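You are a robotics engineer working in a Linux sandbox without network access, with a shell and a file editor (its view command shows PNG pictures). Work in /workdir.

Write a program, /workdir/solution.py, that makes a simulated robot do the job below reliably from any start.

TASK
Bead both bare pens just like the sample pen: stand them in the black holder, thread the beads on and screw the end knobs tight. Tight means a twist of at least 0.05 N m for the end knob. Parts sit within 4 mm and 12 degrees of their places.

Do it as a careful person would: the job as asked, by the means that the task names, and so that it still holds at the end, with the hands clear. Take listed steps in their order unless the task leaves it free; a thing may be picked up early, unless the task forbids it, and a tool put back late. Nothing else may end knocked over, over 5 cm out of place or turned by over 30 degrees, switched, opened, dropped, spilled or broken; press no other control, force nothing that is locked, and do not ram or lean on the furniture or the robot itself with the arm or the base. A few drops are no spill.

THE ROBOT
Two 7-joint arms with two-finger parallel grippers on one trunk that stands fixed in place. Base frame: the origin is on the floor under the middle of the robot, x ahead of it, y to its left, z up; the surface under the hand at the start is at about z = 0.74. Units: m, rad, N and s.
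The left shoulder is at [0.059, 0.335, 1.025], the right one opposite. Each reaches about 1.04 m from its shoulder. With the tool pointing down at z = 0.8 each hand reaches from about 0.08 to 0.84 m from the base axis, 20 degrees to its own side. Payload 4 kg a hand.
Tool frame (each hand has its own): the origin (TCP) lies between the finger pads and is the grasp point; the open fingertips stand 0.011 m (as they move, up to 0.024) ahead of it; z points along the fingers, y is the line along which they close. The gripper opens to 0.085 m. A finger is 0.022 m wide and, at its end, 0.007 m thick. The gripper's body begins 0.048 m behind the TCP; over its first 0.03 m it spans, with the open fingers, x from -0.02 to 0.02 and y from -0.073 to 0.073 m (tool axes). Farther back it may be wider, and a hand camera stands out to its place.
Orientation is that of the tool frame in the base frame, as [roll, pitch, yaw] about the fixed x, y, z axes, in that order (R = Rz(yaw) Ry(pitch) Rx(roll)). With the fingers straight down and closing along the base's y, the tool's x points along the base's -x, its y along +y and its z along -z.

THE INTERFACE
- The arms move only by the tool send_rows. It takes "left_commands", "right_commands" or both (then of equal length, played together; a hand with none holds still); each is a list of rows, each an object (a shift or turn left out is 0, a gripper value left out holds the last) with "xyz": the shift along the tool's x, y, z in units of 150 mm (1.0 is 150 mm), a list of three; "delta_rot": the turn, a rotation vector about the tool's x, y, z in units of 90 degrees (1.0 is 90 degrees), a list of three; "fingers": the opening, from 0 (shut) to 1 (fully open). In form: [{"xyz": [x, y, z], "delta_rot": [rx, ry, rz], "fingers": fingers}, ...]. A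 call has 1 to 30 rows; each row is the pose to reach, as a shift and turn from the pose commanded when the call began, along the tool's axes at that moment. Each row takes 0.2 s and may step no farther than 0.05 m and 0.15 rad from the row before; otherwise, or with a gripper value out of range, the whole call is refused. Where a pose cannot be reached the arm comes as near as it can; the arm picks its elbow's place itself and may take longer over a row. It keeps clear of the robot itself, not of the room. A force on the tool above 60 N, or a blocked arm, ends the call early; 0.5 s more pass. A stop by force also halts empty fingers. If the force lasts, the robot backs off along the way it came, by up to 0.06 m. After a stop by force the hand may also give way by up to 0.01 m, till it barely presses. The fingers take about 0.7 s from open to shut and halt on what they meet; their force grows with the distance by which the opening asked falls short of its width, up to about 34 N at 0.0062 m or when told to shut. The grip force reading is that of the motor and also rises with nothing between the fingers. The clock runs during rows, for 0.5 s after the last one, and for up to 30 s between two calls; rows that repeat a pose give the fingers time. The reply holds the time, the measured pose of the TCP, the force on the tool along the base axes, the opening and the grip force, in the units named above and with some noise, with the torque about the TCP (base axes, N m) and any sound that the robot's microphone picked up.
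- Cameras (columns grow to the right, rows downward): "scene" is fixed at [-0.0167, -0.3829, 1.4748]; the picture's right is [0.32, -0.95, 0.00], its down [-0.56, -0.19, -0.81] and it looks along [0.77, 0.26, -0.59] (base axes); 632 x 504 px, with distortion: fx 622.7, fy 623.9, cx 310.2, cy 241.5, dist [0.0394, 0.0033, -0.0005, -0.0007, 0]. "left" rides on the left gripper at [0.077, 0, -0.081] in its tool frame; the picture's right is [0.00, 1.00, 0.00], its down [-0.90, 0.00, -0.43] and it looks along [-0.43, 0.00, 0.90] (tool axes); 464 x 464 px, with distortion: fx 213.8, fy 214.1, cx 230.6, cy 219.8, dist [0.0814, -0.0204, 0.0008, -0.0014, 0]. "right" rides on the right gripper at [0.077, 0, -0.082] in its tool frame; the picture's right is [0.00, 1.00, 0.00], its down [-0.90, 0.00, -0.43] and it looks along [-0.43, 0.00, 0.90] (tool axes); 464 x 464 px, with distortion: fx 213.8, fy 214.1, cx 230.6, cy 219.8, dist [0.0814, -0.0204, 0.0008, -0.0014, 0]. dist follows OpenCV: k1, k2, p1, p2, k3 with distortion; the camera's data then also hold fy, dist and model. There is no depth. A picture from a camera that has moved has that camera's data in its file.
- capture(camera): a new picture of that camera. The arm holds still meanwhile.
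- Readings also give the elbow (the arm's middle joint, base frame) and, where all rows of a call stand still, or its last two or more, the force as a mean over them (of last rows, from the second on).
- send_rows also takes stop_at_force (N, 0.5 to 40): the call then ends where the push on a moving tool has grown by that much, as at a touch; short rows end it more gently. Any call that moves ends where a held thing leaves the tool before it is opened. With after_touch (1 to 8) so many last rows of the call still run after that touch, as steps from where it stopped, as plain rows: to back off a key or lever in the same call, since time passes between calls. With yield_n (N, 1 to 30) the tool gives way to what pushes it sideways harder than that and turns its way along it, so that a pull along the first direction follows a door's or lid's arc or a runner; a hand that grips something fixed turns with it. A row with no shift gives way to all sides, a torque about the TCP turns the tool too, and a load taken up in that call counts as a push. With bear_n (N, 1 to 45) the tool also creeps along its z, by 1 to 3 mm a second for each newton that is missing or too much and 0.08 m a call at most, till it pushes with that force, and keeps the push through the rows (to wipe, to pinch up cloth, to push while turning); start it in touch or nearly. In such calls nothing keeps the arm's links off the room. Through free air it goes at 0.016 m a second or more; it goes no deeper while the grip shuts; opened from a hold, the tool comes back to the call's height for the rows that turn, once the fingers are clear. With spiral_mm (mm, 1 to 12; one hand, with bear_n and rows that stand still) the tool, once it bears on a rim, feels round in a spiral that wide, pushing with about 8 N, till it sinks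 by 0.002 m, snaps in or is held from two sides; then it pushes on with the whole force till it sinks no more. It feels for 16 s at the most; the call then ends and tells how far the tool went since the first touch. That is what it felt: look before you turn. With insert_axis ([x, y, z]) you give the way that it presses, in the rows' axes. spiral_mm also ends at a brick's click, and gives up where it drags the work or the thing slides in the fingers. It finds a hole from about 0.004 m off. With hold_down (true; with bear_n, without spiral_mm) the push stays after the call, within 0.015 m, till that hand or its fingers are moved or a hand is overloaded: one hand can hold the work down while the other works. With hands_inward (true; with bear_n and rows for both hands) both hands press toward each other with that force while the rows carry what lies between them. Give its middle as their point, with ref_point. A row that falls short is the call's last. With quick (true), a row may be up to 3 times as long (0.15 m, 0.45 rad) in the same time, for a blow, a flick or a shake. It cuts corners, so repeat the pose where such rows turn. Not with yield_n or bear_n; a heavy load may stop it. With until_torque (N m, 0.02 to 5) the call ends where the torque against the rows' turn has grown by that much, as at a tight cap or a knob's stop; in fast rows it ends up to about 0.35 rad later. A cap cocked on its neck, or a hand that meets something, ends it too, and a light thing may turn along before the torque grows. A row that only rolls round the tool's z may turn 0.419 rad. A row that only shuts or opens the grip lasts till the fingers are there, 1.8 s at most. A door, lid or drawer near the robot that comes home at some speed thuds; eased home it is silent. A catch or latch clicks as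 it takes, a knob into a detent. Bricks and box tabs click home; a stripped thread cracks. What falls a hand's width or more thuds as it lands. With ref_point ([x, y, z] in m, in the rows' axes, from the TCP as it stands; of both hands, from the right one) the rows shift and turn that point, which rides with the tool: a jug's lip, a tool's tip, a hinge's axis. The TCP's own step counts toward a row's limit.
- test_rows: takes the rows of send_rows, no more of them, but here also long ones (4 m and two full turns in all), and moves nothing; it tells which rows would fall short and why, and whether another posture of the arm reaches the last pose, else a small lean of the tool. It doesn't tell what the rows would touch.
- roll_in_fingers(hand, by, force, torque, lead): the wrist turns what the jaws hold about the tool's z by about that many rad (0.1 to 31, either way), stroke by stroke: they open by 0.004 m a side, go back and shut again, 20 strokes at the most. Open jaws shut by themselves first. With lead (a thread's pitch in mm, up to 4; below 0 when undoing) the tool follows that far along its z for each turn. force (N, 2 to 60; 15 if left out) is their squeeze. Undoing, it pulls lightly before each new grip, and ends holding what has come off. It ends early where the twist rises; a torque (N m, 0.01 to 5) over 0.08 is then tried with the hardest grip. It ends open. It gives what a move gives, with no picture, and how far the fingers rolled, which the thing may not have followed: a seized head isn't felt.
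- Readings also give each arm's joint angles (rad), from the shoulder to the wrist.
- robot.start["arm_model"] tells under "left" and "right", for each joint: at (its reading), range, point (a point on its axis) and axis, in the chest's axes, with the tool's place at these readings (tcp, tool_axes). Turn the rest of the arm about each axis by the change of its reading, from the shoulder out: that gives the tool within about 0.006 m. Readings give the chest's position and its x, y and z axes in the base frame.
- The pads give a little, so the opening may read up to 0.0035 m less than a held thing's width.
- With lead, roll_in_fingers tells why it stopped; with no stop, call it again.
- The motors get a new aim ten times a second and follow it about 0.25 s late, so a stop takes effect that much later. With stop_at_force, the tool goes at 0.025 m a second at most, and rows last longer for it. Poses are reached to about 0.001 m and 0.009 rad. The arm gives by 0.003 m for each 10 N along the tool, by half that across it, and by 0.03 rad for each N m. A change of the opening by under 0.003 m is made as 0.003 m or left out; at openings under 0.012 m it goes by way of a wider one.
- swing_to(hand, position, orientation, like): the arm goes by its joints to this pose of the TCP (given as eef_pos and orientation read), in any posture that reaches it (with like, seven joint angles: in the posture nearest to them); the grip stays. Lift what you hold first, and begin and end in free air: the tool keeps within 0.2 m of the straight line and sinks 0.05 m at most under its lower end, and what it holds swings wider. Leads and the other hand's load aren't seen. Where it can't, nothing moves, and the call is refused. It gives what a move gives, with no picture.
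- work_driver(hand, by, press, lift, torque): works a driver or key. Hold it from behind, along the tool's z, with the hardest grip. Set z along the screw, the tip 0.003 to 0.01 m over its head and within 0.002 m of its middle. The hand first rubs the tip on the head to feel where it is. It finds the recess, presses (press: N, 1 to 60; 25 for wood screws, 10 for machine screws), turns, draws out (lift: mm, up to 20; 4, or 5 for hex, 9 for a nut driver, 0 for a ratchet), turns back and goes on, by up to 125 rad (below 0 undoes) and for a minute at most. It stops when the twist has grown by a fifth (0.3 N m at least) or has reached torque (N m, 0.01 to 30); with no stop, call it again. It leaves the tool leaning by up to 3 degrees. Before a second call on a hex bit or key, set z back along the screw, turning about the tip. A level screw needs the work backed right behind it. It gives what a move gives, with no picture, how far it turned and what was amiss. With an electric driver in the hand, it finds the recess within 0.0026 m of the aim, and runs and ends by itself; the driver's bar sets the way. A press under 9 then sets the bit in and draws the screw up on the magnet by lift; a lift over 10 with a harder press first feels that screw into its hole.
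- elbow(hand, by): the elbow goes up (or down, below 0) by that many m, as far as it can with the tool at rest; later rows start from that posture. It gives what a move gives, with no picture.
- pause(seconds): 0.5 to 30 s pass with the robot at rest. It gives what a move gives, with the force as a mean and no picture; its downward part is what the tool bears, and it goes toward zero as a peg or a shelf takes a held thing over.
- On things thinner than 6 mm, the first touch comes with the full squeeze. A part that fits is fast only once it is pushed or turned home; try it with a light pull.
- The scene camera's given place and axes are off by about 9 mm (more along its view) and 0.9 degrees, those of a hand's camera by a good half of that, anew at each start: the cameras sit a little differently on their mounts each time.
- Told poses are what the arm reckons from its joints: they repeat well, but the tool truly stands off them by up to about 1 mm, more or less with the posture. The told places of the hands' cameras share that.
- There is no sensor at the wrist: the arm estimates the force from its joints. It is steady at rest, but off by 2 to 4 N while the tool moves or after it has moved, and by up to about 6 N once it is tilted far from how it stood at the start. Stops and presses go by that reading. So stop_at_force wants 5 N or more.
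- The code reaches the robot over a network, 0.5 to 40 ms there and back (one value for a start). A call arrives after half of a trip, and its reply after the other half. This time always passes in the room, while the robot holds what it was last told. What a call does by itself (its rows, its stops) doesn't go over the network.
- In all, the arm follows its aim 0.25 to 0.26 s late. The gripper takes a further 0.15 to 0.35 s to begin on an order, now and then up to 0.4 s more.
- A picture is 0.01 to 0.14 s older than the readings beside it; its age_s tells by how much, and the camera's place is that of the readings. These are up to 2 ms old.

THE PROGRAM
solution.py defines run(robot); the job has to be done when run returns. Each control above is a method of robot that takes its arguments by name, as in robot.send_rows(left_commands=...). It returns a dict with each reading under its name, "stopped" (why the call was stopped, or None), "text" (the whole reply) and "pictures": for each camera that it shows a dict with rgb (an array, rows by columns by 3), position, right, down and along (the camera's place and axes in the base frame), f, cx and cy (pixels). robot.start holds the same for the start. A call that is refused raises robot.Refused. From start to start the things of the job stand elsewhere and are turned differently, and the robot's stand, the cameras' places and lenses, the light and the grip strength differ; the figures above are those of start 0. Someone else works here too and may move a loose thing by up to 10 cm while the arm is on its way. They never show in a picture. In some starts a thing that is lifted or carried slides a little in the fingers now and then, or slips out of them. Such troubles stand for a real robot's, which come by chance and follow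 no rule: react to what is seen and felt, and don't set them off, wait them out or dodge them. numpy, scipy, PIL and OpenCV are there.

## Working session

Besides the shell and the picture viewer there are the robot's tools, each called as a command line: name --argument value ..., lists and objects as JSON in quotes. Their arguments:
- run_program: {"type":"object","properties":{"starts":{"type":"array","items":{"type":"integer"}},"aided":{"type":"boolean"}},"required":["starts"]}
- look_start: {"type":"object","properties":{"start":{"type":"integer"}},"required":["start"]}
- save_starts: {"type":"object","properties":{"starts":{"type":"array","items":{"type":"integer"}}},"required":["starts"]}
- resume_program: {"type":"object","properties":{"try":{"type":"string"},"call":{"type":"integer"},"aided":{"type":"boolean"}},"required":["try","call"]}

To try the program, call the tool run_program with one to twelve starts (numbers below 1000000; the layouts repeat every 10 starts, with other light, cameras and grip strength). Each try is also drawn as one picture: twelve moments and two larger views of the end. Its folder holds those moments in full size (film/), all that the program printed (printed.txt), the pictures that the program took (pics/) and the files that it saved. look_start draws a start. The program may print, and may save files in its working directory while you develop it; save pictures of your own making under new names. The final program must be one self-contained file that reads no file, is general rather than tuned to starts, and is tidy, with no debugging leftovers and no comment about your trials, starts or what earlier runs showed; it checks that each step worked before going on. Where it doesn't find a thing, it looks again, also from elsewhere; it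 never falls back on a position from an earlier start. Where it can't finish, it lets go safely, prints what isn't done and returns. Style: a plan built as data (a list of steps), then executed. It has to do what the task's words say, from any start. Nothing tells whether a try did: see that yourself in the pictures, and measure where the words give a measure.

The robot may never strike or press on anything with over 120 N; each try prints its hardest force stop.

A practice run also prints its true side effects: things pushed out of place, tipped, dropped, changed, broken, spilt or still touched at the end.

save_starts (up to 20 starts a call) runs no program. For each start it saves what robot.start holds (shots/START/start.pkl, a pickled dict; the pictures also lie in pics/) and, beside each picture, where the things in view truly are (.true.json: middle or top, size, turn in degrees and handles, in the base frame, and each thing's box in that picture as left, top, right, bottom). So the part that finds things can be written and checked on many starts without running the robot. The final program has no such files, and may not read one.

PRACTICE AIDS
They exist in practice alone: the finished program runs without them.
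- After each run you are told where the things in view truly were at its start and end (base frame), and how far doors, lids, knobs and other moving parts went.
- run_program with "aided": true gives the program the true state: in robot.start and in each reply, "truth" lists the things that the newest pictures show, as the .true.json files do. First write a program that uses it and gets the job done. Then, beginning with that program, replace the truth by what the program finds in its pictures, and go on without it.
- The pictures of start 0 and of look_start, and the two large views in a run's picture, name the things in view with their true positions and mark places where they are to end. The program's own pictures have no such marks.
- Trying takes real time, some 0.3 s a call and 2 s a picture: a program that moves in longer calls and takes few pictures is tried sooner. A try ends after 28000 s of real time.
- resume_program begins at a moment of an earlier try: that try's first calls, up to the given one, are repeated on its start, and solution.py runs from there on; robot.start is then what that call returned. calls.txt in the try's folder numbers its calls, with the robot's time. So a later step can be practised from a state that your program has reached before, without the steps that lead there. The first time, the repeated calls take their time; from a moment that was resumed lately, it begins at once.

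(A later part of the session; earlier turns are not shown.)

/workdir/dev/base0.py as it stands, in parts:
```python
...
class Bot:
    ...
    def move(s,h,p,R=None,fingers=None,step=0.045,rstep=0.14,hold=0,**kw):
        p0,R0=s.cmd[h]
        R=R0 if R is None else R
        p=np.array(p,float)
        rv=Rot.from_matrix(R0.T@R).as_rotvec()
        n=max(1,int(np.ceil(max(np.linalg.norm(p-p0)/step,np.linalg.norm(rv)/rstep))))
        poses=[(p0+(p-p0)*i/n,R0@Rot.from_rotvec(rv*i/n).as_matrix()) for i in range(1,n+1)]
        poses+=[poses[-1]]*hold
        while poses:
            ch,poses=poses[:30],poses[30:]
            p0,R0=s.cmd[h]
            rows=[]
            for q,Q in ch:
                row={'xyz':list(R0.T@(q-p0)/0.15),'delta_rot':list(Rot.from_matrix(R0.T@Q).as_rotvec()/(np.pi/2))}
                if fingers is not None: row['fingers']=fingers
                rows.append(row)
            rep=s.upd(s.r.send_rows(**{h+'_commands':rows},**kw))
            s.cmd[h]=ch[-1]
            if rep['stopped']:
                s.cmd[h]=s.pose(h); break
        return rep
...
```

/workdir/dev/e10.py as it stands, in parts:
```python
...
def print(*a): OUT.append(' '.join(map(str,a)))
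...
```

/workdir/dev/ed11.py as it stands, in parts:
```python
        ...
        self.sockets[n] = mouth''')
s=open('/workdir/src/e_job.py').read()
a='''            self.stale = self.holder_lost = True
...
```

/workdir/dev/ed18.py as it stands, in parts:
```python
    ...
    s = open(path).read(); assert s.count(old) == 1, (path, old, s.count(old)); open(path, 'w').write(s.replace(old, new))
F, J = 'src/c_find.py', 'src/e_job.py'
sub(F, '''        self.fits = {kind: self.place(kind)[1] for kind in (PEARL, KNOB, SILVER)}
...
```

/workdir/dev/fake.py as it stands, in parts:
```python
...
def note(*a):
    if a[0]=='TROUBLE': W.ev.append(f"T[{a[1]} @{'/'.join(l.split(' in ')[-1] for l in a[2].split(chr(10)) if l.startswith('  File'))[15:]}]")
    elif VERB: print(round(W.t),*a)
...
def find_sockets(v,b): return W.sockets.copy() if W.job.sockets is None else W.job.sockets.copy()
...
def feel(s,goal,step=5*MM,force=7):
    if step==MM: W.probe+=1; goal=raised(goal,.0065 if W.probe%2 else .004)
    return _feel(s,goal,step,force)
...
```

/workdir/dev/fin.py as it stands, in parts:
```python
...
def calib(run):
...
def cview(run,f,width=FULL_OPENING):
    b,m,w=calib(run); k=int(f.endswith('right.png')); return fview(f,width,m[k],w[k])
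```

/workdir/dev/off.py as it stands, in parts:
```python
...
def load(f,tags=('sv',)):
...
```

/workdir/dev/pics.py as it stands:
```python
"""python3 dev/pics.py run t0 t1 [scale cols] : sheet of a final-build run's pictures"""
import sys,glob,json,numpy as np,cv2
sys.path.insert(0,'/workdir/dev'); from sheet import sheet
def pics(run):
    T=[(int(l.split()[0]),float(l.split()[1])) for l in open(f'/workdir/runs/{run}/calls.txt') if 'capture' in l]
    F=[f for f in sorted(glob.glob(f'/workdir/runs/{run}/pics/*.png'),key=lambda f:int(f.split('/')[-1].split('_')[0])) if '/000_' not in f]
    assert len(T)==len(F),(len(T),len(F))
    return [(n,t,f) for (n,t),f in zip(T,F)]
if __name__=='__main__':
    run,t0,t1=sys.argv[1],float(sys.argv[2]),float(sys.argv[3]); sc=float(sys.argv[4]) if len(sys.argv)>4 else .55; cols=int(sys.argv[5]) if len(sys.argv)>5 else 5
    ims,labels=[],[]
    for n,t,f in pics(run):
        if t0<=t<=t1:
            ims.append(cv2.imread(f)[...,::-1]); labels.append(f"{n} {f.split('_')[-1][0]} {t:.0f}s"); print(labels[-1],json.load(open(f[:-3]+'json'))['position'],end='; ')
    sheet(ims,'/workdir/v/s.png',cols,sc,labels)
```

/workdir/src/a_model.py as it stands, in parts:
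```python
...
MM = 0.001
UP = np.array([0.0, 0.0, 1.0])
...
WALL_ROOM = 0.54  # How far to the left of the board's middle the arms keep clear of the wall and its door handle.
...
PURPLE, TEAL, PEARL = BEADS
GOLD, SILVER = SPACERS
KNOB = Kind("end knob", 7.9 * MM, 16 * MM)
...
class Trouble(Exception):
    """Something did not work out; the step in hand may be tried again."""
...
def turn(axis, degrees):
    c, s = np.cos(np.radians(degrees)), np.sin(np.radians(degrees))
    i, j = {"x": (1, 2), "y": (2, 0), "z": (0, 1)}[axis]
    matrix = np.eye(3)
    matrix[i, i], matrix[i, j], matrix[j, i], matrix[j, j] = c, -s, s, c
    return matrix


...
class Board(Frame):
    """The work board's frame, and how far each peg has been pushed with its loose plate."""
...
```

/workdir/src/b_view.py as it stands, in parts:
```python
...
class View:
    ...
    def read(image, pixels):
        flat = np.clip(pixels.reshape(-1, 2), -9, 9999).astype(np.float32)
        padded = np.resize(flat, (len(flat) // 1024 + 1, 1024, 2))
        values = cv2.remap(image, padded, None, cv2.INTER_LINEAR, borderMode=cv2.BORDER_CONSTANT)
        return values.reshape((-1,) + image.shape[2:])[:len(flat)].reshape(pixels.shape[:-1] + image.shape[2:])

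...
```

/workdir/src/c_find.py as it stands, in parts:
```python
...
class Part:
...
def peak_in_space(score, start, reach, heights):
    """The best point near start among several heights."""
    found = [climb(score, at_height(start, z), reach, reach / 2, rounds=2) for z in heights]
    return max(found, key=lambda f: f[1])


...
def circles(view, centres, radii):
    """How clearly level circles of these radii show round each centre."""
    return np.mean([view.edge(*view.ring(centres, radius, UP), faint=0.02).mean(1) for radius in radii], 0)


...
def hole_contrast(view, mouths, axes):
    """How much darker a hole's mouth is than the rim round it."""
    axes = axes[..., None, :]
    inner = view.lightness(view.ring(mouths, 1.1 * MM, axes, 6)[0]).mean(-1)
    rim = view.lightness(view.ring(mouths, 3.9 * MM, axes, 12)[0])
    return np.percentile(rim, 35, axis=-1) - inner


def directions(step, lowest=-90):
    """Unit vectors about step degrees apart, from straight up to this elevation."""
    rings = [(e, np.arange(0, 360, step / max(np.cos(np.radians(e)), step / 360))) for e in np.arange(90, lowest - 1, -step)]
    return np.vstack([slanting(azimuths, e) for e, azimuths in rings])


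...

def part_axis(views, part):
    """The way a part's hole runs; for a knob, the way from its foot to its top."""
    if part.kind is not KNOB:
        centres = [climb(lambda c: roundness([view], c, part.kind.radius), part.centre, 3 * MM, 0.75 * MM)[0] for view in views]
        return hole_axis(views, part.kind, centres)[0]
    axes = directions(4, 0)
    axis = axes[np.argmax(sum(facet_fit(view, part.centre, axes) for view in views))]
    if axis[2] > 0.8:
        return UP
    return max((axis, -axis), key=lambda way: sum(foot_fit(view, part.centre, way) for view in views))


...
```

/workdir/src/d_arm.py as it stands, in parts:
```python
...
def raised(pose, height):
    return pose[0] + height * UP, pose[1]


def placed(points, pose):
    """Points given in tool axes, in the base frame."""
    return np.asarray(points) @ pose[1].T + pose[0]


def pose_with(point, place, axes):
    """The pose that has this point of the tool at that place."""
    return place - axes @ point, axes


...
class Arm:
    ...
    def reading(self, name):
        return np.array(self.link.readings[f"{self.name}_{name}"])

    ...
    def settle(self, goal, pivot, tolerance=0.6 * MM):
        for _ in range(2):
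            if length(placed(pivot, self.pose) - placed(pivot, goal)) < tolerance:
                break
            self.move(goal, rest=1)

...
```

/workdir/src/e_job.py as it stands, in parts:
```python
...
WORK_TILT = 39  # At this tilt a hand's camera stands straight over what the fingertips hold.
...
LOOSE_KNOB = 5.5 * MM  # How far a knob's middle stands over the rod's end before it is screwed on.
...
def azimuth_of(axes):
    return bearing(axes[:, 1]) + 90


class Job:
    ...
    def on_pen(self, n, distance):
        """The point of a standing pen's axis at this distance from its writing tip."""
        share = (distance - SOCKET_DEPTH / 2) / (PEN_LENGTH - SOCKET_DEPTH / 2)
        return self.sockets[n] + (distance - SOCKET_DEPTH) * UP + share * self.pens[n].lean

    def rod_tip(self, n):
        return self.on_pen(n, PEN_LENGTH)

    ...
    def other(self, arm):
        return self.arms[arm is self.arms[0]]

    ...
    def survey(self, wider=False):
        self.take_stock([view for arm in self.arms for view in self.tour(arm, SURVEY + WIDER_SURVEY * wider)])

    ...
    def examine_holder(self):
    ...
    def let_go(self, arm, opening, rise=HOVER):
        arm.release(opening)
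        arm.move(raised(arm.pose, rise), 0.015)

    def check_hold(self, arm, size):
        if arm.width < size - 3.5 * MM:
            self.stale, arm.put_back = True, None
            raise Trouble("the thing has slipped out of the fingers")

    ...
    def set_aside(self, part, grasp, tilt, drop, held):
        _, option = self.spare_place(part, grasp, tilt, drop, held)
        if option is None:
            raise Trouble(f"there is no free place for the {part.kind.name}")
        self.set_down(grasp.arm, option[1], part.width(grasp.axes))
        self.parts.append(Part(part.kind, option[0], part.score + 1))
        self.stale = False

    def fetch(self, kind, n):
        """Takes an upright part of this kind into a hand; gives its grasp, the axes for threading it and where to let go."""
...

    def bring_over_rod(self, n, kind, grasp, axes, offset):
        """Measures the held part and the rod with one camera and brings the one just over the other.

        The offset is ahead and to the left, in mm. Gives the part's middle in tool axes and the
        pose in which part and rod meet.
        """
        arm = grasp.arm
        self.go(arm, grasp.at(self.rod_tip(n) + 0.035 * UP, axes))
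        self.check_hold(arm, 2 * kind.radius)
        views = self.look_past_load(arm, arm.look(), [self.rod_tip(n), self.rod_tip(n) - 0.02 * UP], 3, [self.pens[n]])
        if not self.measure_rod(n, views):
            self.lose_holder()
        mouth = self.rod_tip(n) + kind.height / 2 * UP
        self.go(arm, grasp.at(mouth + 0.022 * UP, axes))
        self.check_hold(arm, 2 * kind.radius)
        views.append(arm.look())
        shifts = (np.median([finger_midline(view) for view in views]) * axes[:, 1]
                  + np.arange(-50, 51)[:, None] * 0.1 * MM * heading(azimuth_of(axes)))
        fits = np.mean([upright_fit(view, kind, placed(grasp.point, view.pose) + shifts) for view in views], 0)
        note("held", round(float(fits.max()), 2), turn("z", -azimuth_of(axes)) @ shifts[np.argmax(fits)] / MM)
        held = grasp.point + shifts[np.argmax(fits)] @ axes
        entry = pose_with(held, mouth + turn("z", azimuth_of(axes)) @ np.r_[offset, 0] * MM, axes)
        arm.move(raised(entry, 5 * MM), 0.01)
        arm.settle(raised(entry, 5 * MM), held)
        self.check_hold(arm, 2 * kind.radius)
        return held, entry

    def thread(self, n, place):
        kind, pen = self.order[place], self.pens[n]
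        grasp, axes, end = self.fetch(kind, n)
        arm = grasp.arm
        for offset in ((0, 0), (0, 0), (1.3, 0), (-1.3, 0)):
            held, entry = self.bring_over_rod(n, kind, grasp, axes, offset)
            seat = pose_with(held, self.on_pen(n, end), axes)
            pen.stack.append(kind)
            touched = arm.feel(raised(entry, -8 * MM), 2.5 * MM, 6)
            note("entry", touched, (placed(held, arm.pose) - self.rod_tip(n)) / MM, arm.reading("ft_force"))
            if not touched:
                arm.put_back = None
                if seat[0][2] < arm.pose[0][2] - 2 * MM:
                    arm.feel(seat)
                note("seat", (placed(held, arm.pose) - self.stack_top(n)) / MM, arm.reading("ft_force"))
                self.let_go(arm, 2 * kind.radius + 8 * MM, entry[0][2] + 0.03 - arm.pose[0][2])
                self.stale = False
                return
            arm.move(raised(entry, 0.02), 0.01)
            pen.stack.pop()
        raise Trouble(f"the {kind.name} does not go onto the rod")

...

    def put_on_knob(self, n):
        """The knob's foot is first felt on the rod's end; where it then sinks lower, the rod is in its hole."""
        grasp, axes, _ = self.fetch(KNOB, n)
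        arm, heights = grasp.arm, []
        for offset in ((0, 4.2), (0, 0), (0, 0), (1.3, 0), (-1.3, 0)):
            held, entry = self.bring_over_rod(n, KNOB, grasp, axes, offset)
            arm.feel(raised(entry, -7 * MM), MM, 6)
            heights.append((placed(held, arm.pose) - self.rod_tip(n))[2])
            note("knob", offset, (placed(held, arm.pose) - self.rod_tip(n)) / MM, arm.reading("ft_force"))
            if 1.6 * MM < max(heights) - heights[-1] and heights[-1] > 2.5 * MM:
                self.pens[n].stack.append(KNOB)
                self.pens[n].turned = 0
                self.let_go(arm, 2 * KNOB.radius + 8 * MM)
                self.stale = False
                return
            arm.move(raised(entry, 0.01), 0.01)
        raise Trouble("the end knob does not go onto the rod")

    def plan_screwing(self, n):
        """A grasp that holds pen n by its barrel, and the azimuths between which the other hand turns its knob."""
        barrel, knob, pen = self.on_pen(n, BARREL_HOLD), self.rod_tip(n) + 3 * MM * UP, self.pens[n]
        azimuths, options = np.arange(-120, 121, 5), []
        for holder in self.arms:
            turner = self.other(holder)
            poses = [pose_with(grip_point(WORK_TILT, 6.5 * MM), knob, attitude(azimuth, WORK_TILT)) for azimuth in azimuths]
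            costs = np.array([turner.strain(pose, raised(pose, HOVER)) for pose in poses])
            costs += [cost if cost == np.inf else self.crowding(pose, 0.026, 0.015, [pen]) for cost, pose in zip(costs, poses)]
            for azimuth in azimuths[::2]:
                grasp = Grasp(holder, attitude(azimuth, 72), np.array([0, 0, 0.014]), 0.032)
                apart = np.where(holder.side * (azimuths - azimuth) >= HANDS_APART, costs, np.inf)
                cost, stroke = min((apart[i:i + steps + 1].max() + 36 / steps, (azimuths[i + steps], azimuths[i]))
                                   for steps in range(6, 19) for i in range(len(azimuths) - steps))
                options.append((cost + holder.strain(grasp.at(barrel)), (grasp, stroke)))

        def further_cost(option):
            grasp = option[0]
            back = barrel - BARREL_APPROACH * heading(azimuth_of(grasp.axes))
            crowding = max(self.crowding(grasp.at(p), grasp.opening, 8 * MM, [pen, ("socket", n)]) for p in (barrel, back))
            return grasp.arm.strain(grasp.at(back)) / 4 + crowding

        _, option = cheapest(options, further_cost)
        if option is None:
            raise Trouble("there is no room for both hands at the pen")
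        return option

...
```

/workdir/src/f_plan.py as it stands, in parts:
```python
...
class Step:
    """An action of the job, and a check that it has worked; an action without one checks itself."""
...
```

```bash
cd /workdir && sed -n 546,690p runs/033_start49/calls.txt | tr '\n' ';' | sed 's/ s / /g; s/send_rows/S/g; s/capture/C/g'; echo; python3 - <<'E'
import sys,json
sys.path.insert(0,'dev')
from pics import pics
for n,t,f in pics('033_start49'):
    if 505<=n<=545 or 625<=n<=690: print(n,t,f.split('_')[-1][0],json.load(open(f[:-3]+'json'))['position'],end=' | ')
E
```

```text
546 811.6 C;547 815.2 S;548 818.5 S;549 818.5 C;550 821.0 S;551 822.3 S;552 826.5 S;553 826.5 C;554 828.1 S;555 831.3 S;556 834.6 S;557 834.6 C;558 839.4 S;559 842.3 S;560 842.3 C;561 847.5 S;562 850.7 S;563 850.7 C;564 855.6 S;565 858.6 S;566 858.6 C;567 863.6 S;568 866.8 S;569 866.9 C;570 871.8 S;571 874.9 S;572 874.9 C;573 880.0 S;574 883.1 S;575 883.1 C;576 888.0 S;577 890.9 S;578 890.9 C;579 896.1 S;580 899.2 S;581 899.2 C;582 903.9 S;583 906.9 S;584 906.9 C;585 911.8 S;586 914.9 S;587 914.9 C;588 919.5 S;589 922.5 S;590 922.5 C;591 927.5 S;592 930.8 S;593 930.8 C;594 935.5 S;595 938.5 S;596 938.5 C;597 943.3 S;598 946.4 S;599 946.4 C;600 950.9 S;601 953.9 S;602 953.9 C;603 958.8 S;604 962.8 S;605 962.9 C;606 968.4 S;607 971.4 S;608 971.4 C;609 976.3 S;610 979.5 S;611 979.5 C;612 984.4 S;613 987.3 S;614 987.4 C;615 992.5 S;616 995.6 S;617 995.6 C;618 1000.5 S;619 1003.5 S;620 1003.5 C;621 1008.6 S;622 1011.8 S;623 1011.8 C;624 1016.6 S;625 1019.5 S;626 1019.5 C;627 1024.5 S;628 1027.6 S;629 1027.6 C;630 1032.4 S;631 1035.3 S;632 1035.3 C;633 1040.3 S;634 1043.4 S;635 1043.4 C;636 1044.5 S;637 1046.1 S;638 1049.7 S;639 1050.8 S;640 1051.9 S;641 1055.2 S;642 1060.4 S;643 1060.4 C;644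 1068.0 S;645 1068.1 C;646 1073.5 S;647 1080.2 S;648 1081.1 S;649 1081.2 C;650 1088.1 S;651 1088.1 C;652 1092.0 S;653 1096.2 S;654 1096.2 C;655 1097.0 S;656 1097.9 S;657 1098.8 S;658 1100.1 S;659 1101.4 S;660 1102.5 S;661 1106.5 S;662 1106.5 C;663 1109.5 S;664 1109.5 C;665 1113.8 S;666 1113.8 C;667 1118.3 S;668 1118.3 C;669 1121.5 S;670 1121.6 C;671 1122.5 S;672 1125.5 S;673 1126.4 S;674 1127.9 S;675 1127.9 C;676 1130.8 S;677 1131.5 S;678 1132.9 S;679 1137.8 S;680 1139.7 S;681 1140.8 S;682 1142.0 S;683 1143.2 S;684 1146.5 S;685 1148.4 S;686 1148.4 C;687 1150.2 S;688 1150.2 C;689 1152.0 S;690 1152.0 C;
507 762.0 l [0.5347, 0.297, 0.9143] | 514 773.5 l [0.756, 0.0544, 1.0704] | 516 776.2 l [0.7178, 0.1188, 0.9914] | 518 778.0 l [0.6823, 0.0564, 0.9924] | 520 779.8 l [0.7183, -0.0078, 0.9915] | 522 782.9 l [0.758, 0.0541, 1.0653] | 527 788.9 l [0.7581, 0.0543, 1.0704] | 529 791.6 l [0.7205, 0.1168, 0.9917] | 531 793.3 l [0.6829, 0.0548, 0.9922] | 533 795.1 l [0.7209, -0.0081, 0.9915] | 535 798.3 l [0.7554, 0.0539, 1.0654] | 542 807.2 l [0.7555, 0.0547, 1.0751] | 544 810.0 l [0.768, 0.1265, 0.9971] | 626 1019.5 r [0.7123, 0.0055, 0.9151] | 629 1027.6 r [0.7124, 0.0059, 0.9151] | 632 1035.3 r [0.712, 0.0054, 0.9145] | 635 1043.4 r [0.7124, 0.0051, 0.9147] | 643 1060.4 r [0.8076, -0.0494, 0.8802] | 645 1068.1 r [0.7131, -0.0849, 0.872] | 649 1081.2 l [0.8091, -0.045, 0.883] | 651 1088.1 l [0.6921, 0.0132, 0.9057] | 654 1096.2 r [0.8133, -0.0479, 0.9209] | 662 1106.5 r [0.8218, 0.1052, 1.0683] | 664 1109.5 r [0.7357, 0.1352, 1.0107] | 666 1113.8 r [0.7642, 0.0089, 0.9897] | 668 1118.3 r [0.8752, 0.0577, 0.9891] | 670 1121.6 r [0.8189, 0.1066, 1.0629] | 675 1127.9 r [0.8182, 0.1064, 1.0676] | 686 1148.4 l [0.5704, 0.4055, 0.9493] | 688 1150.2 l [0.5697, 0.265, 0.9499] | 690 1152.0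 l [0.5688, 0.1251, 0.9493] | 
```

```bash
cd /workdir && python3 - <<'E'
import glob,re,numpy as np
out=[]
for f in sorted(glob.glob('runs/0[23]*/notes.txt')):
    L=[l for l in open(f) if re.search(r' (rod|held|knob \(|STEP)',l)]
    for i,l in enumerate(L):
        if 'knob (0, 4.2)' in l and i+3<len(L) and 'knob (0, 0)' in L[i+3]:
            g=lambda s:np.array(re.search(r'\[([^\]]*)\]',s).group(1).split(),float)
            try: r0,h0,k0,r1,h1,k1=[g(x) for x in L[i-2:i+4]]
            except Exception as e: continue
            out.append((np.linalg.norm(r1-r0),np.linalg.norm(h1-h0),k0[2],k1[2],*(r1-r0)[:2],*k0[:2],*r0[:2]))
o=np.array(out); np.set_printoptions(precision=1,suppress=True,linewidth=150); print(len(o)); print(o[np.argsort(o[:,0])])
E
```

```text
65
[[ 0.1  0.2  7.6  4.8  0.1  0.  -1.6  3.7  4.7  0.2]
 [ 0.1  0.1  7.1  4.2 -0.1  0.1 -2.   3.2 -1.3  2.2]
 [ 0.1  0.1  7.8  5.3  0.1  0.   2.8  3.   6.8  2.7]
 [ 0.1  0.3  7.8  5.1  0.1 -0.1  3.4  3.3 -4.   1.1]
 [ 0.2  0.1  7.8  5.2  0.1 -0.1  3.1  3.4 -5.8 -2.8]
 [ 0.2  0.2  7.4  4.7  0.2  0.   2.5  3.1 -5.2  2.1]
 [ 0.2  0.   7.3  4.5  0.1  0.2  2.3  2.8  0.3 -3.1]
 [ 0.2  0.4  8.6  5.8  0.1  0.2 -2.3  3.1 -2.  -2.4]
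 [ 0.2  0.1  8.3  5.7  0.1  0.2 -1.3  3.5 -1.6 -0.4]
 [ 0.2  0.3  8.1  5.5 -0.1  0.2  3.2  2.1  0.4  0.8]
 [ 0.2  0.1  7.8  4.9 -0.2 -0.1 -2.3  3.6 -0.2  2.1]
 [ 0.3  0.1  7.5  4.5 -0.2  0.1 -1.5  4.1  4.6 -1.1]
 [ 0.3  0.3  8.   5.4 -0.2  0.1  3.3  3.3 -1.9  0.1]
 [ 0.3  0.2  8.2  5.5  0.3  0.  -1.9  4.5 -5.4  3.9]
 [ 0.3  0.4  7.6  5.3  0.1 -0.3  3.   3.2 -3.3 -1.1]
 [ 0.3  0.5  8.2  4.8 -0.2  0.2  3.4  2.6 -2.9 -2.4]
 [ 0.3  0.   8.2  5.   0.  -0.3 -1.2  3.2 -5.2  1.2]
 [ 0.3  0.3  7.4  4.7  0.1  0.3 -2.3  4.  -3.8  1.4]
 [ 0.3  0.   7.6  4.9  0.3 -0.2 -1.4  4.1  1.3  2.4]
 [ 0.3  0.4  8.2  5.3  0.3  0.2  3.5  2.5 -0.4  0.5]
 [ 0.3  0.5  8.4  5.5  0.  -0.3 -2.1  3.4 -4.5  1. ]
 [ 0.3  0.6  8.5  5.9  0.3 -0.1  2.8  3.4 -0.9  4.4]
 [ 0.4  0.2  7.8  5.2  0.3  0.2  3.5  3.5  6.  -3.3]
 [ 0.4  2.   7.6  3.8 -0.4  0.  -2.2  4.  -0.2  2.9]
 [ 0.4  0.2  7.3  4.6 -0.4  0.  -1.1  4.1 -2.1  1.8]
 [ 0.4  0.4  8.4  5.7  0.1  0.4 -2.   4.3 -2.9  2.1]
 [ 0.4  0.1  7.9  5.   0.4  0.1  3.8  3.3  3.7 -2.1]
 [ 0.4  0.1  8.1  5.3 -0.3 -0.3  3.6  2.3 -1.7  0.3]
 [ 0.5  0.3  7.2  4.4 -0.4  0.3  3.6  2.6 -0.6  1.1]
 [ 0.5  0.3  7.4  5.  -0.3 -0.3 -0.6  3.9  4.2 -1.7]
 [ 0.5  0.2  7.7  4.8 -0.1  0.5  2.6  2.9 -3.1  2.2]
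 [ 0.5  0.1  7.8  5.1 -0.1 -0.5 -1.6  3.5  0.1 -0.6]
 [ 0.5  0.4  8.1  5.3  0.5  0.1 -1.   4.1 -3.6 -2.3]
 [ 0.5  0.1  8.   5.5 -0.2  0.5  3.6  2.9 -1.4 -1.7]
 [ 0.5  0.1  7.4  4.8 -0.5  0.2  3.1  3.2 -0.5 -4.1]
 [ 0.5  0.4  8.   5.5  0.2  0.5 -1.9  4.2 -3.6 -1.1]
 [ 0.6  0.2  7.5  4.8 -0.   0.5  3.9  2.8  0.9 -0.9]
 [ 0.6  0.1  8.   5.3 -0.5  0.1 -2.4  3.4 -1.6  0. ]
 [ 0.6  0.2  7.8  4.7  0.6  0.1  2.5  3.6  2.3  1.4]
 [ 0.6  0.1  6.5  3.7  0.1 -0.6 -2.4  3.4 -2.8 -1.8]
 [ 0.6  0.4  7.   4.3  0.2 -0.5  3.   3.1 -3.9 -2.1]
 [ 0.6  0.3  8.   7.9  0.2  0.6 -1.8  3.3  1.8 -4.1]
 [ 0.6  0.5  7.8  5.2  0.5 -0.3  3.2  2.9 -1.8  2.4]
 [ 0.6  1.2  7.3  3.7 -0.3  0.5 -1.7  4.4 -2.8 -1.1]
 [ 0.6  0.1  7.4  4.5 -0.1 -0.6  3.3  2.5 -3.2 -0.7]
 [ 0.7  0.1  7.7  4.9  0.4 -0.5 -1.5  3.3 -6.6  0.3]
 [ 0.7  0.2  7.8  5.1 -0.2  0.7 -2.   4.  -4.6  1.6]
 [ 0.7  0.3  7.9  5.4  0.2  0.7  3.   2.  -1.   0.5]
 [ 0.7  0.2  7.5  4.8 -0.7 -0.3 -1.4  3.8  0.6  3.4]
 [ 0.8  0.3  8.   5.3  0.7  0.3 -2.5  2.9 -0.3  1.2]
 [ 0.8  0.5  7.7  4.9 -0.4 -0.7 -1.1  3.8 -2.3  1.1]
 [ 0.8  0.2  8.8  6.2 -0.4  0.7  3.4  2.4  3.6  1.1]
 [ 0.8  0.   7.6  4.8 -0.5 -0.7  3.5  2.9  0.6  2.7]
 [ 0.9  0.5  7.9  5.1  0.8 -0.4  2.9  2.4  1.2  2.6]
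 [ 0.9  0.2  6.7  4.1  0.   0.9  2.5  3.6 -1.9 -1.2]
 [ 0.9  0.1  8.   5.5  0.2 -0.9  1.8  2.6 -3.4 -2.5]
 [ 1.   0.1  7.8  5.   0.8 -0.4 -1.5  2.5 -2.8 -0.9]
 [ 1.   0.1  7.8  5.2 -0.9  0.3  3.7  1.9 -0.7  1.2]
 [ 1.1  0.1  7.6  5.2  1.1  0.3 -1.4  3.7 -2.1  3.8]
 [ 1.3  0.2  7.5  5.  -1.2  0.3  3.6  2.1  1.2  1.4]
 [ 1.6  0.3  7.8  5.2  0.4  1.5  3.4  2.9  0.7  0.2]
 [ 1.6  0.2  8.   5.3 -1.6  0.4  3.4  3.3 -0.1  1.1]
 [ 2.3  0.3  7.7  5.1  1.7  1.5 -2.2  3.6 -1.6  0.6]
 [ 2.9  0.2  8.3  5.8  2.6  1.3  3.9  2.8 -0.1  3.6]
 [ 3.   0.2  7.8  7.9 -2.2 -2.1 -1.8  3.  -2.9 -2.6]]
```

```bash
cd /workdir && cp -r src dev/src_033 && cat > dev/ed19.py <<'E'
import re
def sub(f,a,b):
    s=open(f).read(); assert s.count(a)==1,(f,a,s.count(a)); open(f,'w').write(s.replace(a,b))
C,J='src/c_find.py','src/e_job.py'
sub(C,'''def part_axis(views, part):''','''def foot_faces_up(views, centre):
    """Whether the flat of a knob's foot shows on top, with its hole."""
    def fit(mouths):
        return np.mean([circles(view, mouths, [5.6 * MM, 2 * MM]) + hole_contrast(view, mouths, UP) / 2 for view in views], 0)

    return peak_in_space(fit, centre, 4 * MM, centre[2] + np.arange(5, 12) * MM)[1] > 0.55


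def part_axis(views, part):''')
sub(C,'''    axes = directions(4, 0)
    axis = axes''','''    if foot_faces_up(views, part.centre):
        return -UP
    axes = directions(4, 0)
    axis = axes''')
sub(J,'''    def bring_over_rod(self, n, kind, grasp, axes, offset):
        """Measures the held part and the rod with one camera and brings the one just over the other.
''','''    def bring_over_rod(self, n, kind, grasp, axes, offset):
        """Brings the held part over the rod and measures both with one camera.
''')
sub(J,'''        entry = pose_with(held, mouth + turn("z", azimuth_of(axes)) @ np.r_[offset, 0] * MM, axes)
        arm.move(raised(entry, 5 * MM), 0.01)
        arm.settle(raised(entry, 5 * MM), held)
        self.check_hold(arm, 2 * kind.radius)
        return held, entry
''','''        return held, pose_with(held, mouth + turn("z", azimuth_of(axes)) @ np.r_[offset, 0] * MM, axes)

    def poise(self, arm, kind, held, entry):
        """Holds a part just over the pose in which it meets the rod."""
        arm.move(raised(entry, 5 * MM), 0.01)
        arm.settle(raised(entry, 5 * MM), held)
        self.check_hold(arm, 2 * kind.radius)
''')
sub(J,'''            seat = pose_with(held, self.on_pen(n, end), axes)
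''','''            seat = pose_with(held, self.on_pen(n, end), axes)
            self.poise(arm, kind, held, entry)
''')
s=open(J).read(); a=s.index('    def put_on_knob'); b=s.index('    def plan_screwing')
s=s[:a]+'''    def feel_rod(self, n, arm, held, entry):
        """Lowers the held knob till it meets the rod; gives how high its middle then stands over the rod's end."""
        self.poise(arm, KNOB, held, entry)
        arm.feel(raised(entry, -7 * MM), MM, 6)
        note("knob", (placed(held, arm.pose) - self.rod_tip(n)) / MM, arm.reading("ft_force"))
        return (placed(held, arm.pose) - self.rod_tip(n))[2]

    def put_on_knob(self, n):
        """The rim of the knob's foot is first felt on the rod's end; where its middle then sinks lower, the rod is in its hole.

        A knob that has sunk holds on to the rod, so it is not lifted clear between the two touches.
        """
        grasp, axes, _ = self.fetch(KNOB, n)
        arm = grasp.arm
        for offset in ((0, 0), (0, 0), (1.3, 0), (-1.3, 0), (0, 1.3), (0, -1.3)):
            held, entry = self.bring_over_rod(n, KNOB, grasp, axes, offset)
            aside = entry[0] - 4.2 * MM * axes[:, 1], axes
            on_rim = self.feel_rod(n, arm, held, aside)
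            arm.move(raised(aside, 4 * MM), 0.01)
            if 2.5 * MM < self.feel_rod(n, arm, held, entry) < max(on_rim - 1.6 * MM, LOOSE_KNOB + 0.8 * MM):
                self.pens[n].stack.append(KNOB)
                self.pens[n].turned = 0
                self.let_go(arm, 2 * KNOB.radius + 8 * MM)
                self.stale = False
                return
            arm.move(raised(entry, 0.01), 0.01)
        self.set_aside(Part(KNOB, self.rod_tip(n), 0), grasp, WORK_TILT, 0, UP @ grasp.axes)
        raise Trouble("the end knob does not go onto the rod")

'''+s[b:]
open(J,'w').write(s)
E
python3 dev/ed19.py && cat > dev/t3.py <<'E'
exec(open('/workdir/dev/fin.py').read())
S=pickle.load(open('/workdir/dev/exam033.pkl','rb'))
up=[0,1,3,4,7,8,10,12,17,18,23,32,33,38,39,42,43,45]; down=list(range(24,31)); ly=[11,40,41]
for k in up+down+ly:
    run,F,c=S[k]; V=[cview(run,f) for f in F]
    def fit(mouths,V=V): return np.mean([circles(view, mouths, [5.6 * MM, 2 * MM]) + hole_contrast(view, mouths, UP) / 2 for view in V], 0)
    t=time.time(); a=part_axis(V,Part(KNOB,c,1))
    print(k,'U' if k in up else 'D' if k in down else 'L',a,*[round(peak_in_space(lambda m:fit(m,W),c,4*MM,c[2]+np.arange(5,12)*MM)[1],2) for W in (V,V[:3],V[:2])],round(time.time()-t,1))
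E
python3 dev/t3.py; cat dev/fake.py | head -80
```

```text
0 U [0. 0. 1.] 0.33 0.39 0.34 0.3
1 U [0. 0. 1.] 0.25 0.26 0.29 0.3
3 U [0. 0. 1.] 0.32 0.3 0.33 0.3
4 U [0. 0. 1.] 0.19 0.19 0.23 0.2
7 U [0. 0. 1.] 0.29 0.29 0.29 0.3
8 U [0. 0. 1.] 0.19 0.19 0.19 0.4
10 U [0. 0. 1.] 0.23 0.29 0.38 0.3
12 U [0. 0. 1.] 0.27 0.29 0.28 0.3
17 U [0. 0. 1.] 0.26 0.3 0.41 0.4
18 U [0. 0. 1.] 0.13 0.14 0.13 0.4
23 U [0. 0. 1.] 0.28 0.29 0.24 0.3
32 U [0. 0. 1.] 0.22 0.28 0.29 0.3
33 U [0. 0. 1.] 0.26 0.26 0.35 0.2
38 U [0. 0. 1.] 0.27 0.28 0.29 0.3
39 U [0. 0. 1.] 0.22 0.21 0.27 0.3
42 U [0. 0. 1.] 0.33 0.41 0.44 0.3
43 U [0. 0. 1.] 0.23 0.23 0.28 0.3
45 U [0. 0. 1.] 0.25 0.26 0.26 0.3
24 D [-0. -0. -1.] 1.06 1.0 1.0 0.2
25 D [-0. -0. -1.] 1.0 1.06 1.09 0.2
26 D [-0. -0. -1.] 1.06 1.03 1.03 0.2
27 D [-0. -0. -1.] 0.94 0.97 1.03 0.2
28 D [-0. -0. -1.] 0.93 0.95 0.97 0.2
29 D [-0. -0. -1.] 0.96 0.96 1.02 0.2
30 D [-0. -0. -1.] 1.07 1.11 1.07 0.2
11 L [ 0.997  0.072 -0.035] 0.17 0.25 0.19 0.3
40 L [-0.893  0.328  0.309] 0.15 0.2 0.27 0.3
41 L [-0.876 -0.449  0.174] 0.1 0.17 0.18 0.3
"""kinematics-only robot: python3 dev/fake.py seed0 seed1 [v]"""
import os; os.environ['OMP_NUM_THREADS']=os.environ['OPENBLAS_NUM_THREADS']='1'
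exec(open('/workdir/dev/off.py').read())
import traceback
cv2.setNumThreads(0)
LAY=pickle.load(open('/workdir/dev/layouts.pkl','rb')); VERB=len(sys.argv)>3
def note(*a):
    if a[0]=='TROUBLE': W.ev.append(f"T[{a[1]} @{'/'.join(l.split(' in ')[-1] for l in a[2].split(chr(10)) if l.startswith('  File'))[15:]}]")
    elif VERB: print(round(W.t),*a)
def swivel(q,side):
    e,(p,R),_=linkage(q,side); sh=SHOULDER*[1,side,1]; al=unit(p-HAND*R[:,2]-sh); ab=unit(UP-al*al[2]); out=side*np.cross(ab,al)
    return np.degrees(np.arctan2((e-sh)@out,(e-sh)@ab))
def ik(q,pose,side):
    p,R=linkage(q,side)[1]
    for share in (.34,.5,1,1,1):
        _,(p,R),J=linkage(q,side); e=np.r_[pose[0]-p,rotvec(pose[1]@R.T)]*share
        for _ in range(2):
            d=np.degrees(J.T@np.linalg.solve(J@J.T+1e-4*np.eye(6),e)); over=np.abs(q+d)>JOINT_LIMITS
            if not over.any(): break
            J=J*~over
        q=np.clip(q+d*min(1,25/max(np.abs(d).max(),1e-9)),-JOINT_LIMITS,JOINT_LIMITS)
    return q
class W: pass
def where():
    f=sys._getframe(1); n=[]
    while f:
        if f.f_code.co_filename.endswith('e_job.py') and f.f_code.co_name[0]!='<': n.append(f.f_code.co_name)
        f=f.f_back
    return '/'.join(n[::-1][-4:])
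class Fake:
    Refused=KeyError
    def __init__(s,lay): s.q={h:q.copy() for h,q in lay['q'].items()}; s.w={'left':.085,'right':.085}; s.lay=lay; s.bad={'left':False,'right':False}; s.start=s.rep()
    def rep(s):
        r={'stopped':None,'text':'','clock':W.t}
        for h,side in (('left',1),('right',-1)):
            p,R=linkage(s.q[h],side)[1]; r.update({h+'_eef_pos':p,h+'_orientation':Rotation.from_matrix(R).as_euler('xyz'),h+'_width':s.w[h],h+'_joint angles':np.radians(s.q[h]),h+'_ft_force':np.zeros(3)})
        return r
    def watch(s,h,side):
        q=s.q[h]; e=linkage(q,side)[0]; b=abs(q[4])>115 or abs(swivel(q,side))>95
        if b and not s.bad[h]: W.ev.append(f'flip[{h[0]} {np.round(q).astype(int).tolist()} {where()}]')
        s.bad[h]=b; W.ey=max(W.ey,e[1]-W.board.origin[1]); W.ez=min(W.ez,e[2])
    def send_rows(s,left_commands=None,right_commands=None,**k):
        h,side,rows=('left',1,left_commands) if left_commands else ('right',-1,right_commands)
        p,R=linkage(s.q[h],side)[1]; last=(p,R); short=0; assert len(rows)<=30
        for w in rows:
            pose=(p+R@np.array(w['xyz'])*.15,R@rotation(np.array(w['delta_rot'])*np.pi/2))
            if length(pose[0]-last[0])>.05 or length(rotvec(last[1].T@pose[1]))>.15: raise KeyError('step too long')
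            last=pose; s.q[h]=ik(s.q[h],pose,side); s.watch(h,side); short=max(short,length(linkage(s.q[h],side)[1][0]-pose[0]))
            if 'fingers' in w: s.w[h]=w['fingers']*.085 or W.size
        if short>.004: W.ev.append(f'short[{h[0]} {short*1e3:.0f} {where()}]')
        W.t+=.2*len(rows)+.5; return s.rep()
    def elbow(s,hand,by):
        side=1 if hand=='left' else -1; q=s.q[hand]; pose=linkage(q,side)[1]
        for _ in range(40):
            n=np.linalg.svd(linkage(q,side)[2])[2][-1]*4
            c=max((ik(q+d*n,pose,side) for d in (1,-1)),key=lambda c: np.sign(by)*linkage(c,side)[0][2])
            if np.sign(by)*(linkage(c,side)[0][2]-linkage(q,side)[0][2])<.0007 or np.any(np.abs(c)>JOINT_LIMITS-2): break
            q=c
        s.q[hand]=q; s.watch(hand,side); W.t+=1.2; W.elbows+=1; return s.rep()
    def capture(s,camera):
        p,R=linkage(s.q[camera],1 if camera=='left' else -1)[1]; r=s.rep(); W.pics+=1
        r['pictures']={camera:dict(s.lay['pic'],rgb=BLANK,position=p+R@CAMERA,right=R[:,1],down=R@[-.9,0,-.43],along=R@[-.43,0,.9])}; return r
BLANK=np.zeros((464,464,3),np.uint8); View.edge_tensor=lambda s: None
def find_board(v): return W.board,1
def calibrate(v,b): return b,np.zeros((2,6))
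def white_balance(*a): return 0
def find_sockets(v,b): return W.sockets.copy() if W.job.sockets is None else W.job.sockets.copy()
def find_lying_pens(v,b): return [PenPose(p.tip,p.axis) for p in W.pens[sum(p.standing for p in W.job.pens):]]
def sort_parts(*a): return [Part(k,c.copy(),W.rng.random()) for k,c,ax in W.parts]
def near(c): return min(W.parts,key=lambda x: length(x[1]-c))
def read_order(*a): return [PURPLE,SILVER,PEARL,GOLD,TEAL]
def refit_lying_pen(v,p,**k): return p,2
def refit_held_pen(v,p): return p,2
def climb(f,s,*a,**k): return np.array(s),1.
def is_there(*a): return True
def sits_on_pen(*a): return True
def hole_axis(v,k,c,**o): return near(c[0])[2],1
def part_axis(v,p): return near(p.centre)[2]
def finger_midline(v): return 0
def upright_fit(v,k,c): return -np.abs(np.arange(len(c))-len(c)//2)*1.
```

```bash
cd /workdir && sed -n 80,140p dev/fake.py; cat dev/mkresume.py; cat src/z_dev.py; cat build.sh
```

```text
def upright_fit(v,k,c): return -np.abs(np.arange(len(c))-len(c)//2)*1.
def shaft_edges(v,p,a,r): return 1-np.abs(np.arange(len(p))-len(p)//2)[:,None]*np.ones(p.shape[:2])*.01
def barrel_shows(*a): return True
def pattern_likeness(*a): return .3
FEWEST_TURNS=1
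_ci,_lift,_aside,_feel,_pk=Job.close_in,Job.lift,Job.set_aside,Arm.feel,Job.put_on_knob
def ci(s,g,p,size): W.size=size-.0005; _ci(s,g,p,size)
def lift(s,part,g): x=near(part.centre); W.parts=[y for y in W.parts if y is not x]; W.held=x; _lift(s,part,g)
def aside(s,part,g,*a):
    _aside(s,part,g,*a); ax=g.arm.pose[1]@(W.held[2]@g.axes); ax=ax if part.kind is KNOB else ax*np.sign(ax[2]); W.moves+=1
    W.parts.append((part.kind,s.parts[-1].centre,UP if ax[2]>.92 else unit(ax*[1,1,0])))
def feel(s,goal,step=5*MM,force=7):
    if step==MM: W.probe+=1; goal=raised(goal,.0065 if W.probe%2 else .004)
    return _feel(s,goal,step,force)
Job.close_in,Job.lift,Job.set_aside,Arm.feel=ci,lift,aside,feel
_scr=Job.screw_tight
def scr(s,n): W.size=.0135; _scr(s,n)
Job.screw_tight=scr
_ji=Job.__init__
def ji(s,r): _ji(s,r); W.job=s
Job.__init__=ji
NAMES={'purple rhinestone bead':PURPLE,'teal rhinestone bead':TEAL,'pearl bead':PEARL,'gold spacer':GOLD,'silver spacer':SILVER,'end knob':KNOB}
def world(seed):
    lay=LAY[seed%10]; rng=W.rng=np.random.default_rng(seed); W.board=Board(*lay['board']); W.parts=[]; W.pens=[]
    W.t=W.ey=W.pics=W.elbows=W.probe=W.moves=0; W.ez=9; W.ev=[]
    for t in lay['truth']:
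        c=np.array(t['centre'])
        if t['name']=='pen holder': W.sockets=np.array([at_height(c+s*.04*heading(t['yaw']),.792) for s in (-1,1)])
        elif t['name']=='bare pen': a=heading(W.board.yaw+90); W.pens.append(PenPose(c+.075*a,-a))
        elif (t['name'] in NAMES or t['name'].endswith('bead')) and c[2]<.78:
            W.parts.append((NAMES.get(t['name'],OTHER),c,heading(rng.uniform(0,360)) if 20<t['tilt']<160 else UP))
    if seed>=10:
        j=Job(Fake(lay)); j.board=W.board; j.sockets=W.sockets; j.lying_pens=W.pens
        for i in rng.choice([i for i,p in enumerate(W.parts) if p[0] is not OTHER],4,replace=False):
            k,c,_=W.parts[i]; j.parts=[Part(a,b,1) for n,(a,b,_) in enumerate(W.parts) if n!=i]
            for _ in range(50):
                d=c+rng.uniform(0,.1)*heading(rng.uniform(0,360)); z=ground(W.board,None,d); d=at_height(d,z+k.height/2)
                if d[0]>.48 and clearance(at_height(d,z)[None],j.things()+[f for f in j.floors() if f[-1]>z+MM])>k.radius:
                    W.parts[i]=(k,d,heading(rng.uniform(0,360)) if k not in SPACERS and rng.random()<.6 else UP); break
    return lay
import io,contextlib
if __name__=='__main__':
  for seed in range(int(sys.argv[1]),int(sys.argv[2])):
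    t0=time.time(); lay=world(seed); TRIES=5; o=io.StringIO()
    with contextlib.redirect_stdout(sys.stdout if VERB else o): run(Fake(lay))
    last=o.getvalue().strip().split('\n')[-1]
    print(seed,'OK' if last.startswith('Both') else 'FAIL '+last[10:40],f't={W.t:.0f} pics={W.pics} re={W.moves} elb={W.elbows} ey={W.ey:.2f} ez={W.ez:.2f} cpu={time.time()-t0:.0f}',*list(dict.fromkeys(W.ev))[:5],flush=True)
"""python3 dev/mkresume.py run logindex first_step last_step ['extra code'] -> dev/x3.py"""
exec(open('/workdir/dev/off.py').read())
run,i,a,b=sys.argv[1],int(sys.argv[2]),int(sys.argv[3]),int(sys.argv[4]); extra=sys.argv[5] if len(sys.argv)>5 else 'job.survey()'
L=pickle.load(open(f'/workdir/runs/{run}/log.pkl','rb')); p=L[i]
later={h:next(q for q in L if q['cam']==h and 'get_bearings' not in q['tag']) for h in ('left','right')}
A=lambda x: f'np.array({np.round(np.array(x,float),6).tolist()})'
open('/workdir/dev/x3.py','w').write(f'''
_K = {{k.name: k for k in BEADS + SPACERS + [KNOB, OTHER]}}
def _restore(job):
    if job.board is not None: return
    job.board, job.sockets = Board({A(p['board'][0])}, {float(p['board'][1])}), {A(p['sockets'])}
    job.holder_lost = job.holder_rough = False
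    job.order = [PURPLE, SILVER, PEARL, GOLD, TEAL]
    job.parts = [Part(_K[n], np.array(c), 0.5) for n, c in {[(n,np.round(c,5).tolist()) for n,c in p['parts']]}]
    for arm, m, w in zip(job.arms, {A([later[h]['mount'] for h in later])}, {A([later[h]['white'] for h in later])}):
        arm.mount, arm.white, arm.wall = m, w, job.board.origin[1] + WALL_ROOM
    for pen, s, l in zip(job.pens, {p['stacks']}, {A(p['leans'])}):
        pen.stack, pen.lean, pen.standing = [_K[k] for k in s], l, bool(np.any(l))
    {extra}
_mp = make_plan
def make_plan(): return [Step("restore", (_restore,))] + _mp()[{a}:{b}]
''')

# ================= development only =================
import pickle, sys, time, traceback
np.set_printoptions(precision=2, suppress=True, linewidth=200)
_N, _L, _J, _C = [], [], [], []
def note(*a):
    t = _J[0].link.readings["clock"] if _J else 0
    if a[0] == "TROUBLE": a = a[:2] + ("/".join(l.split(" in ")[-1] for l in a[2].split("\n") if l.startswith("  File")),)
    _N.append(f"{t:6.1f} #{len(_L)} " + " ".join(f"{x:.3g}" if isinstance(x, float) else str(x) for x in a))
_init, _look = Job.__init__, Arm.look
def _init2(self, robot):
    _init(self, robot); _J.append(self)
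Job.__init__ = _init2
def _look2(self):
    v = _look(self); j = _J[0]; f = sys._getframe(1); names = []
    while f and f.f_code.co_name != "carry_out":
        if not f.f_code.co_name.startswith("<"): names.append(f.f_code.co_name)
        f = f.f_back
    r = self.link.readings; pic = {k: x for k, x in r["pictures"][self.name].items() if k != "rgb"}
    _L.append(dict(pic, cam=self.name, tag="/".join(names[::-1]), png=cv2.imencode(".png", r["pictures"][self.name]["rgb"])[1],
                   state={k: x for k, x in r.items() if k not in ("pictures", "text", "arm_model")}, mount=self.mount, white=self.white,
                   board=None if j.board is None else (j.board.origin, j.board.yaw), sockets=None if j.sockets is None else j.sockets.copy(),
                   stacks=[[k.name for k in p.stack] for p in j.pens], leans=[p.lean for p in j.pens],
                   parts=[(p.kind.name, p.centre) for p in j.parts]))
    v.index = len(_L) - 1
    if self.put_back is not None and r.get("truth"):
        p, ax = self.pose; t = min(r["truth"], key=lambda t: length(np.array(t["centre"]) - p))
        _L[-1]["held"] = (t["name"], (np.array(t["centre"]) - p) @ ax / MM, t["tilt"])
    return v
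Arm.look = _look2
_stock = Job.take_stock
def _stock2(self, views):
    _stock(self, views)
    note("stock", [(p.kind.name[:6], round(float(p.score), 2), *np.round(p.centre, 3).tolist()) for p in self.parts], len(self.lying_pens), None if self.sockets is None else np.round(self.sockets, 3).tolist())
Job.take_stock = _stock2
_call = Link.call
def _call2(self, control, **k):
    r = _call(self, control, **k)
    _C.append((control, k, {a: x for a, x in r.items() if a not in ("pictures", "arm_model", "truth")}))
    if "heard" in r["text"]: note("HEARD", [l for l in r["text"].split("\n") if "heard" in l])
    if r["stopped"] and "as much as was asked" not in r["stopped"]: note("STOPPED", r["stopped"])
    return r
Link.call = _call2
_run = run
def run(robot):
    t0 = time.time()
    try: _run(robot)
    except Exception: note(traceback.format_exc()); print(traceback.format_exc()[-300:])
    open("notes.txt", "w").write("\n".join(_N) + "\n"); pickle.dump(_L, open("log.pkl", "wb")); pickle.dump((_J[0].link.robot.start, _C), open("calls.pkl", "wb"))
    print("real", round(time.time() - t0))
#!/bin/sh
# ./build.sh [extra dev files]   |   ./build.sh final
cd /workdir
if [ "$1" = final ]; then cat src/[a-y]_*.py | grep -v '^ *note(' > solution.py; else cat src/[a-z]_*.py "$@" > solution.py; fi
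python3 -c "import ast;ast.parse(open('solution.py').read())" && wc -l solution.py
```

```bash
cd /workdir && cat > dev/t4.py <<'E'
exec(open('/workdir/dev/fin.py').read())
run='033_start45'; P=pics(run); b,m,w=calib(run)
V=[cview(run,f) for n,t,f in P if n<=611][-14:]
s=find_sockets(V,b); print(s)
A=lambda x: f'np.array({np.round(np.array(x,float),6).tolist()})'
open('/workdir/dev/x4.py','w').write(f'''
def _restore(job):
    if job.board is not None: return
    job.board, job.sockets = Board({A(b.origin)}, {float(b.yaw)}), {A(s)}
    job.holder_lost = False
    job.order = [PURPLE, SILVER, PEARL, GOLD, TEAL]
    for arm, m, w in zip(job.arms, {A(m)}, {A(w)}):
        arm.mount, arm.white, arm.wall = m, w, job.board.origin[1] + WALL_ROOM
    for pen in job.pens:
        pen.stack, pen.standing = list(job.order), True
    job.survey(); job.examine_holder()
_mp = make_plan
def make_plan(): return [Step("restore", (_restore,))] + _mp()[15:]
_bor = Job.bring_over_rod
_once = []
def _bor2(self, n, kind, grasp, axes, offset):
    if n == 1 and not _once:
        _once.append(1); offset = (0, -4.2)
    return _bor(self, n, kind, grasp, axes, offset)
Job.bring_over_rod = _bor2
''')
print([s.title for s in make_plan()[15:]])
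E
python3 dev/t4.py && python3 dev/fake.py 0 2 && ./build.sh dev/x4.py
```

```text
[[ 0.737 -0.088  0.79 ]
 [ 0.818 -0.099  0.788]]
['put the end knob on pen 1', 'screw the end knob of pen 1 tight', 'put the end knob on pen 2', 'screw the end knob of pen 2 tight', 'look both pens over']
0 OK t=763 pics=182 re=0 elb=0 ey=0.48 ez=1.01 cpu=48 flip[l [19, 22, 28, 112, 124, -31, -116] screw_tight/park]
1 OK t=810 pics=185 re=1 elb=5 ey=0.48 ez=1.01 cpu=47
2391 solution.py
```

resume_program --try "033_start45" --call 612

```text
start 45: the program ran to its end; ended at 2795 s after 1040 calls; force stops 0; side effects: none; picture: runs/034_start45/film.png
truly, at the start (base frame, m): pen holder middle [0.813, -0.1, 0.77], turned 172.0 degrees; bare pen middle [0.589, -0.093, 0.772], turned -10.0 degrees; purple rhinestone bead middle [0.671, 0.05, 0.761], turned 52.0 degrees; silver spacer middle [0.74, 0.112, 0.761], turned 170.0 degrees; pearl bead middle [0.491, -0.287, 0.749], turned -105.0 degrees; gold spacer middle [0.611, 0.035, 0.761], turned 170.0 degrees; teal rhinestone bead middle [0.601, -0.3, 0.762], turned 127.0 degrees; bare pen middle [0.643, -0.102, 0.772], turned -10.0 degrees; purple rhinestone bead middle [0.626, 0.203, 0.748], turned -104.0 degrees; silver spacer middle [0.662, -0.337, 0.761], turned 170.0 degrees; pearl bead middle [0.622, 0.113, 0.762], turned 169.0 degrees; gold spacer middle [0.605, -0.327, 0.761], turned 170.0 degrees; teal rhinestone bead middle [0.716, 0.049, 0.761], turned -171.0 degrees; end knob middle [0.772, -0.214, 0.756], turned -99.0 degrees; end knob middle [0.55, 0.077, 0.748], turned 127.0 degrees; black rhinestone bead middle [0.566, -0.221, 0.765], turned 170.0 degrees
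truly, at the end (base frame, m): pen holder middle [0.779, -0.093, 0.77], turned 171.0 degrees; bare pen middle [0.741, -0.088, 0.829], turned -160.0 degrees; purple rhinestone bead middle [0.585, -0.191, 0.757], turned -154.0 degrees; silver spacer middle [0.742, -0.088, 0.852], turned 108.0 degrees; pearl bead middle [0.574, -0.169, 0.757], turned -150.0 degrees; gold spacer middle [0.742, -0.09, 0.877], turned 29.0 degrees; teal rhinestone bead middle [0.563, -0.147, 0.757], turned -149.0 degrees; bare pen middle [0.59, -0.201, 0.758], turned 23.0 degrees; purple rhinestone bead middle [0.741, -0.088, 0.84], turned 112.0 degrees; silver spacer middle [0.58, -0.18, 0.757], turned 26.0 degrees; pearl bead middle [0.741, -0.089, 0.864], turned -19.0 degrees; gold spacer middle [0.569, -0.158, 0.756], turned -154.0 degrees; teal rhinestone bead middle [0.742, -0.09, 0.889], turned 26.0 degrees; end knob middle [0.716, 0.096, 0.761], turned -61.0 degrees; end knob middle [0.743, -0.09, 0.905], turned -103.0 degrees; door lever middle [0.339, 0.572, 1.021], turned to -0.0 degrees (shut 0.0, open 40.0)
truly, parts that move: door lever turns from 0 (shut) to 40 (open) degrees: -0 at the start, -0 to -0 on the way, -0 at the end
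put the end knob on pen 1: the end knob does not go onto the rod
put the end knob on pen 2: the right arm fell short of its goal
put the end knob on pen 2: the end knob is no longer where it was
put the end knob on pen 2: the holder is no longer where it was
put the end knob on pen 2: the right arm stopped: stopped in row 28 (right hand): the held thing left the tool; the commanded pose is now the measured one
put the end knob on pen 2: the holder is no longer where it was
put the end knob on pen 2: the holder is no longer where it was
put the end knob on pen 2: the end knob is no longer where it was
put the end knob on pen 2: the holder is no longer where it was
Not done: put the end knob on pen 2; screw the end knob of pen 2 tight; look both pens over
real 3335
```

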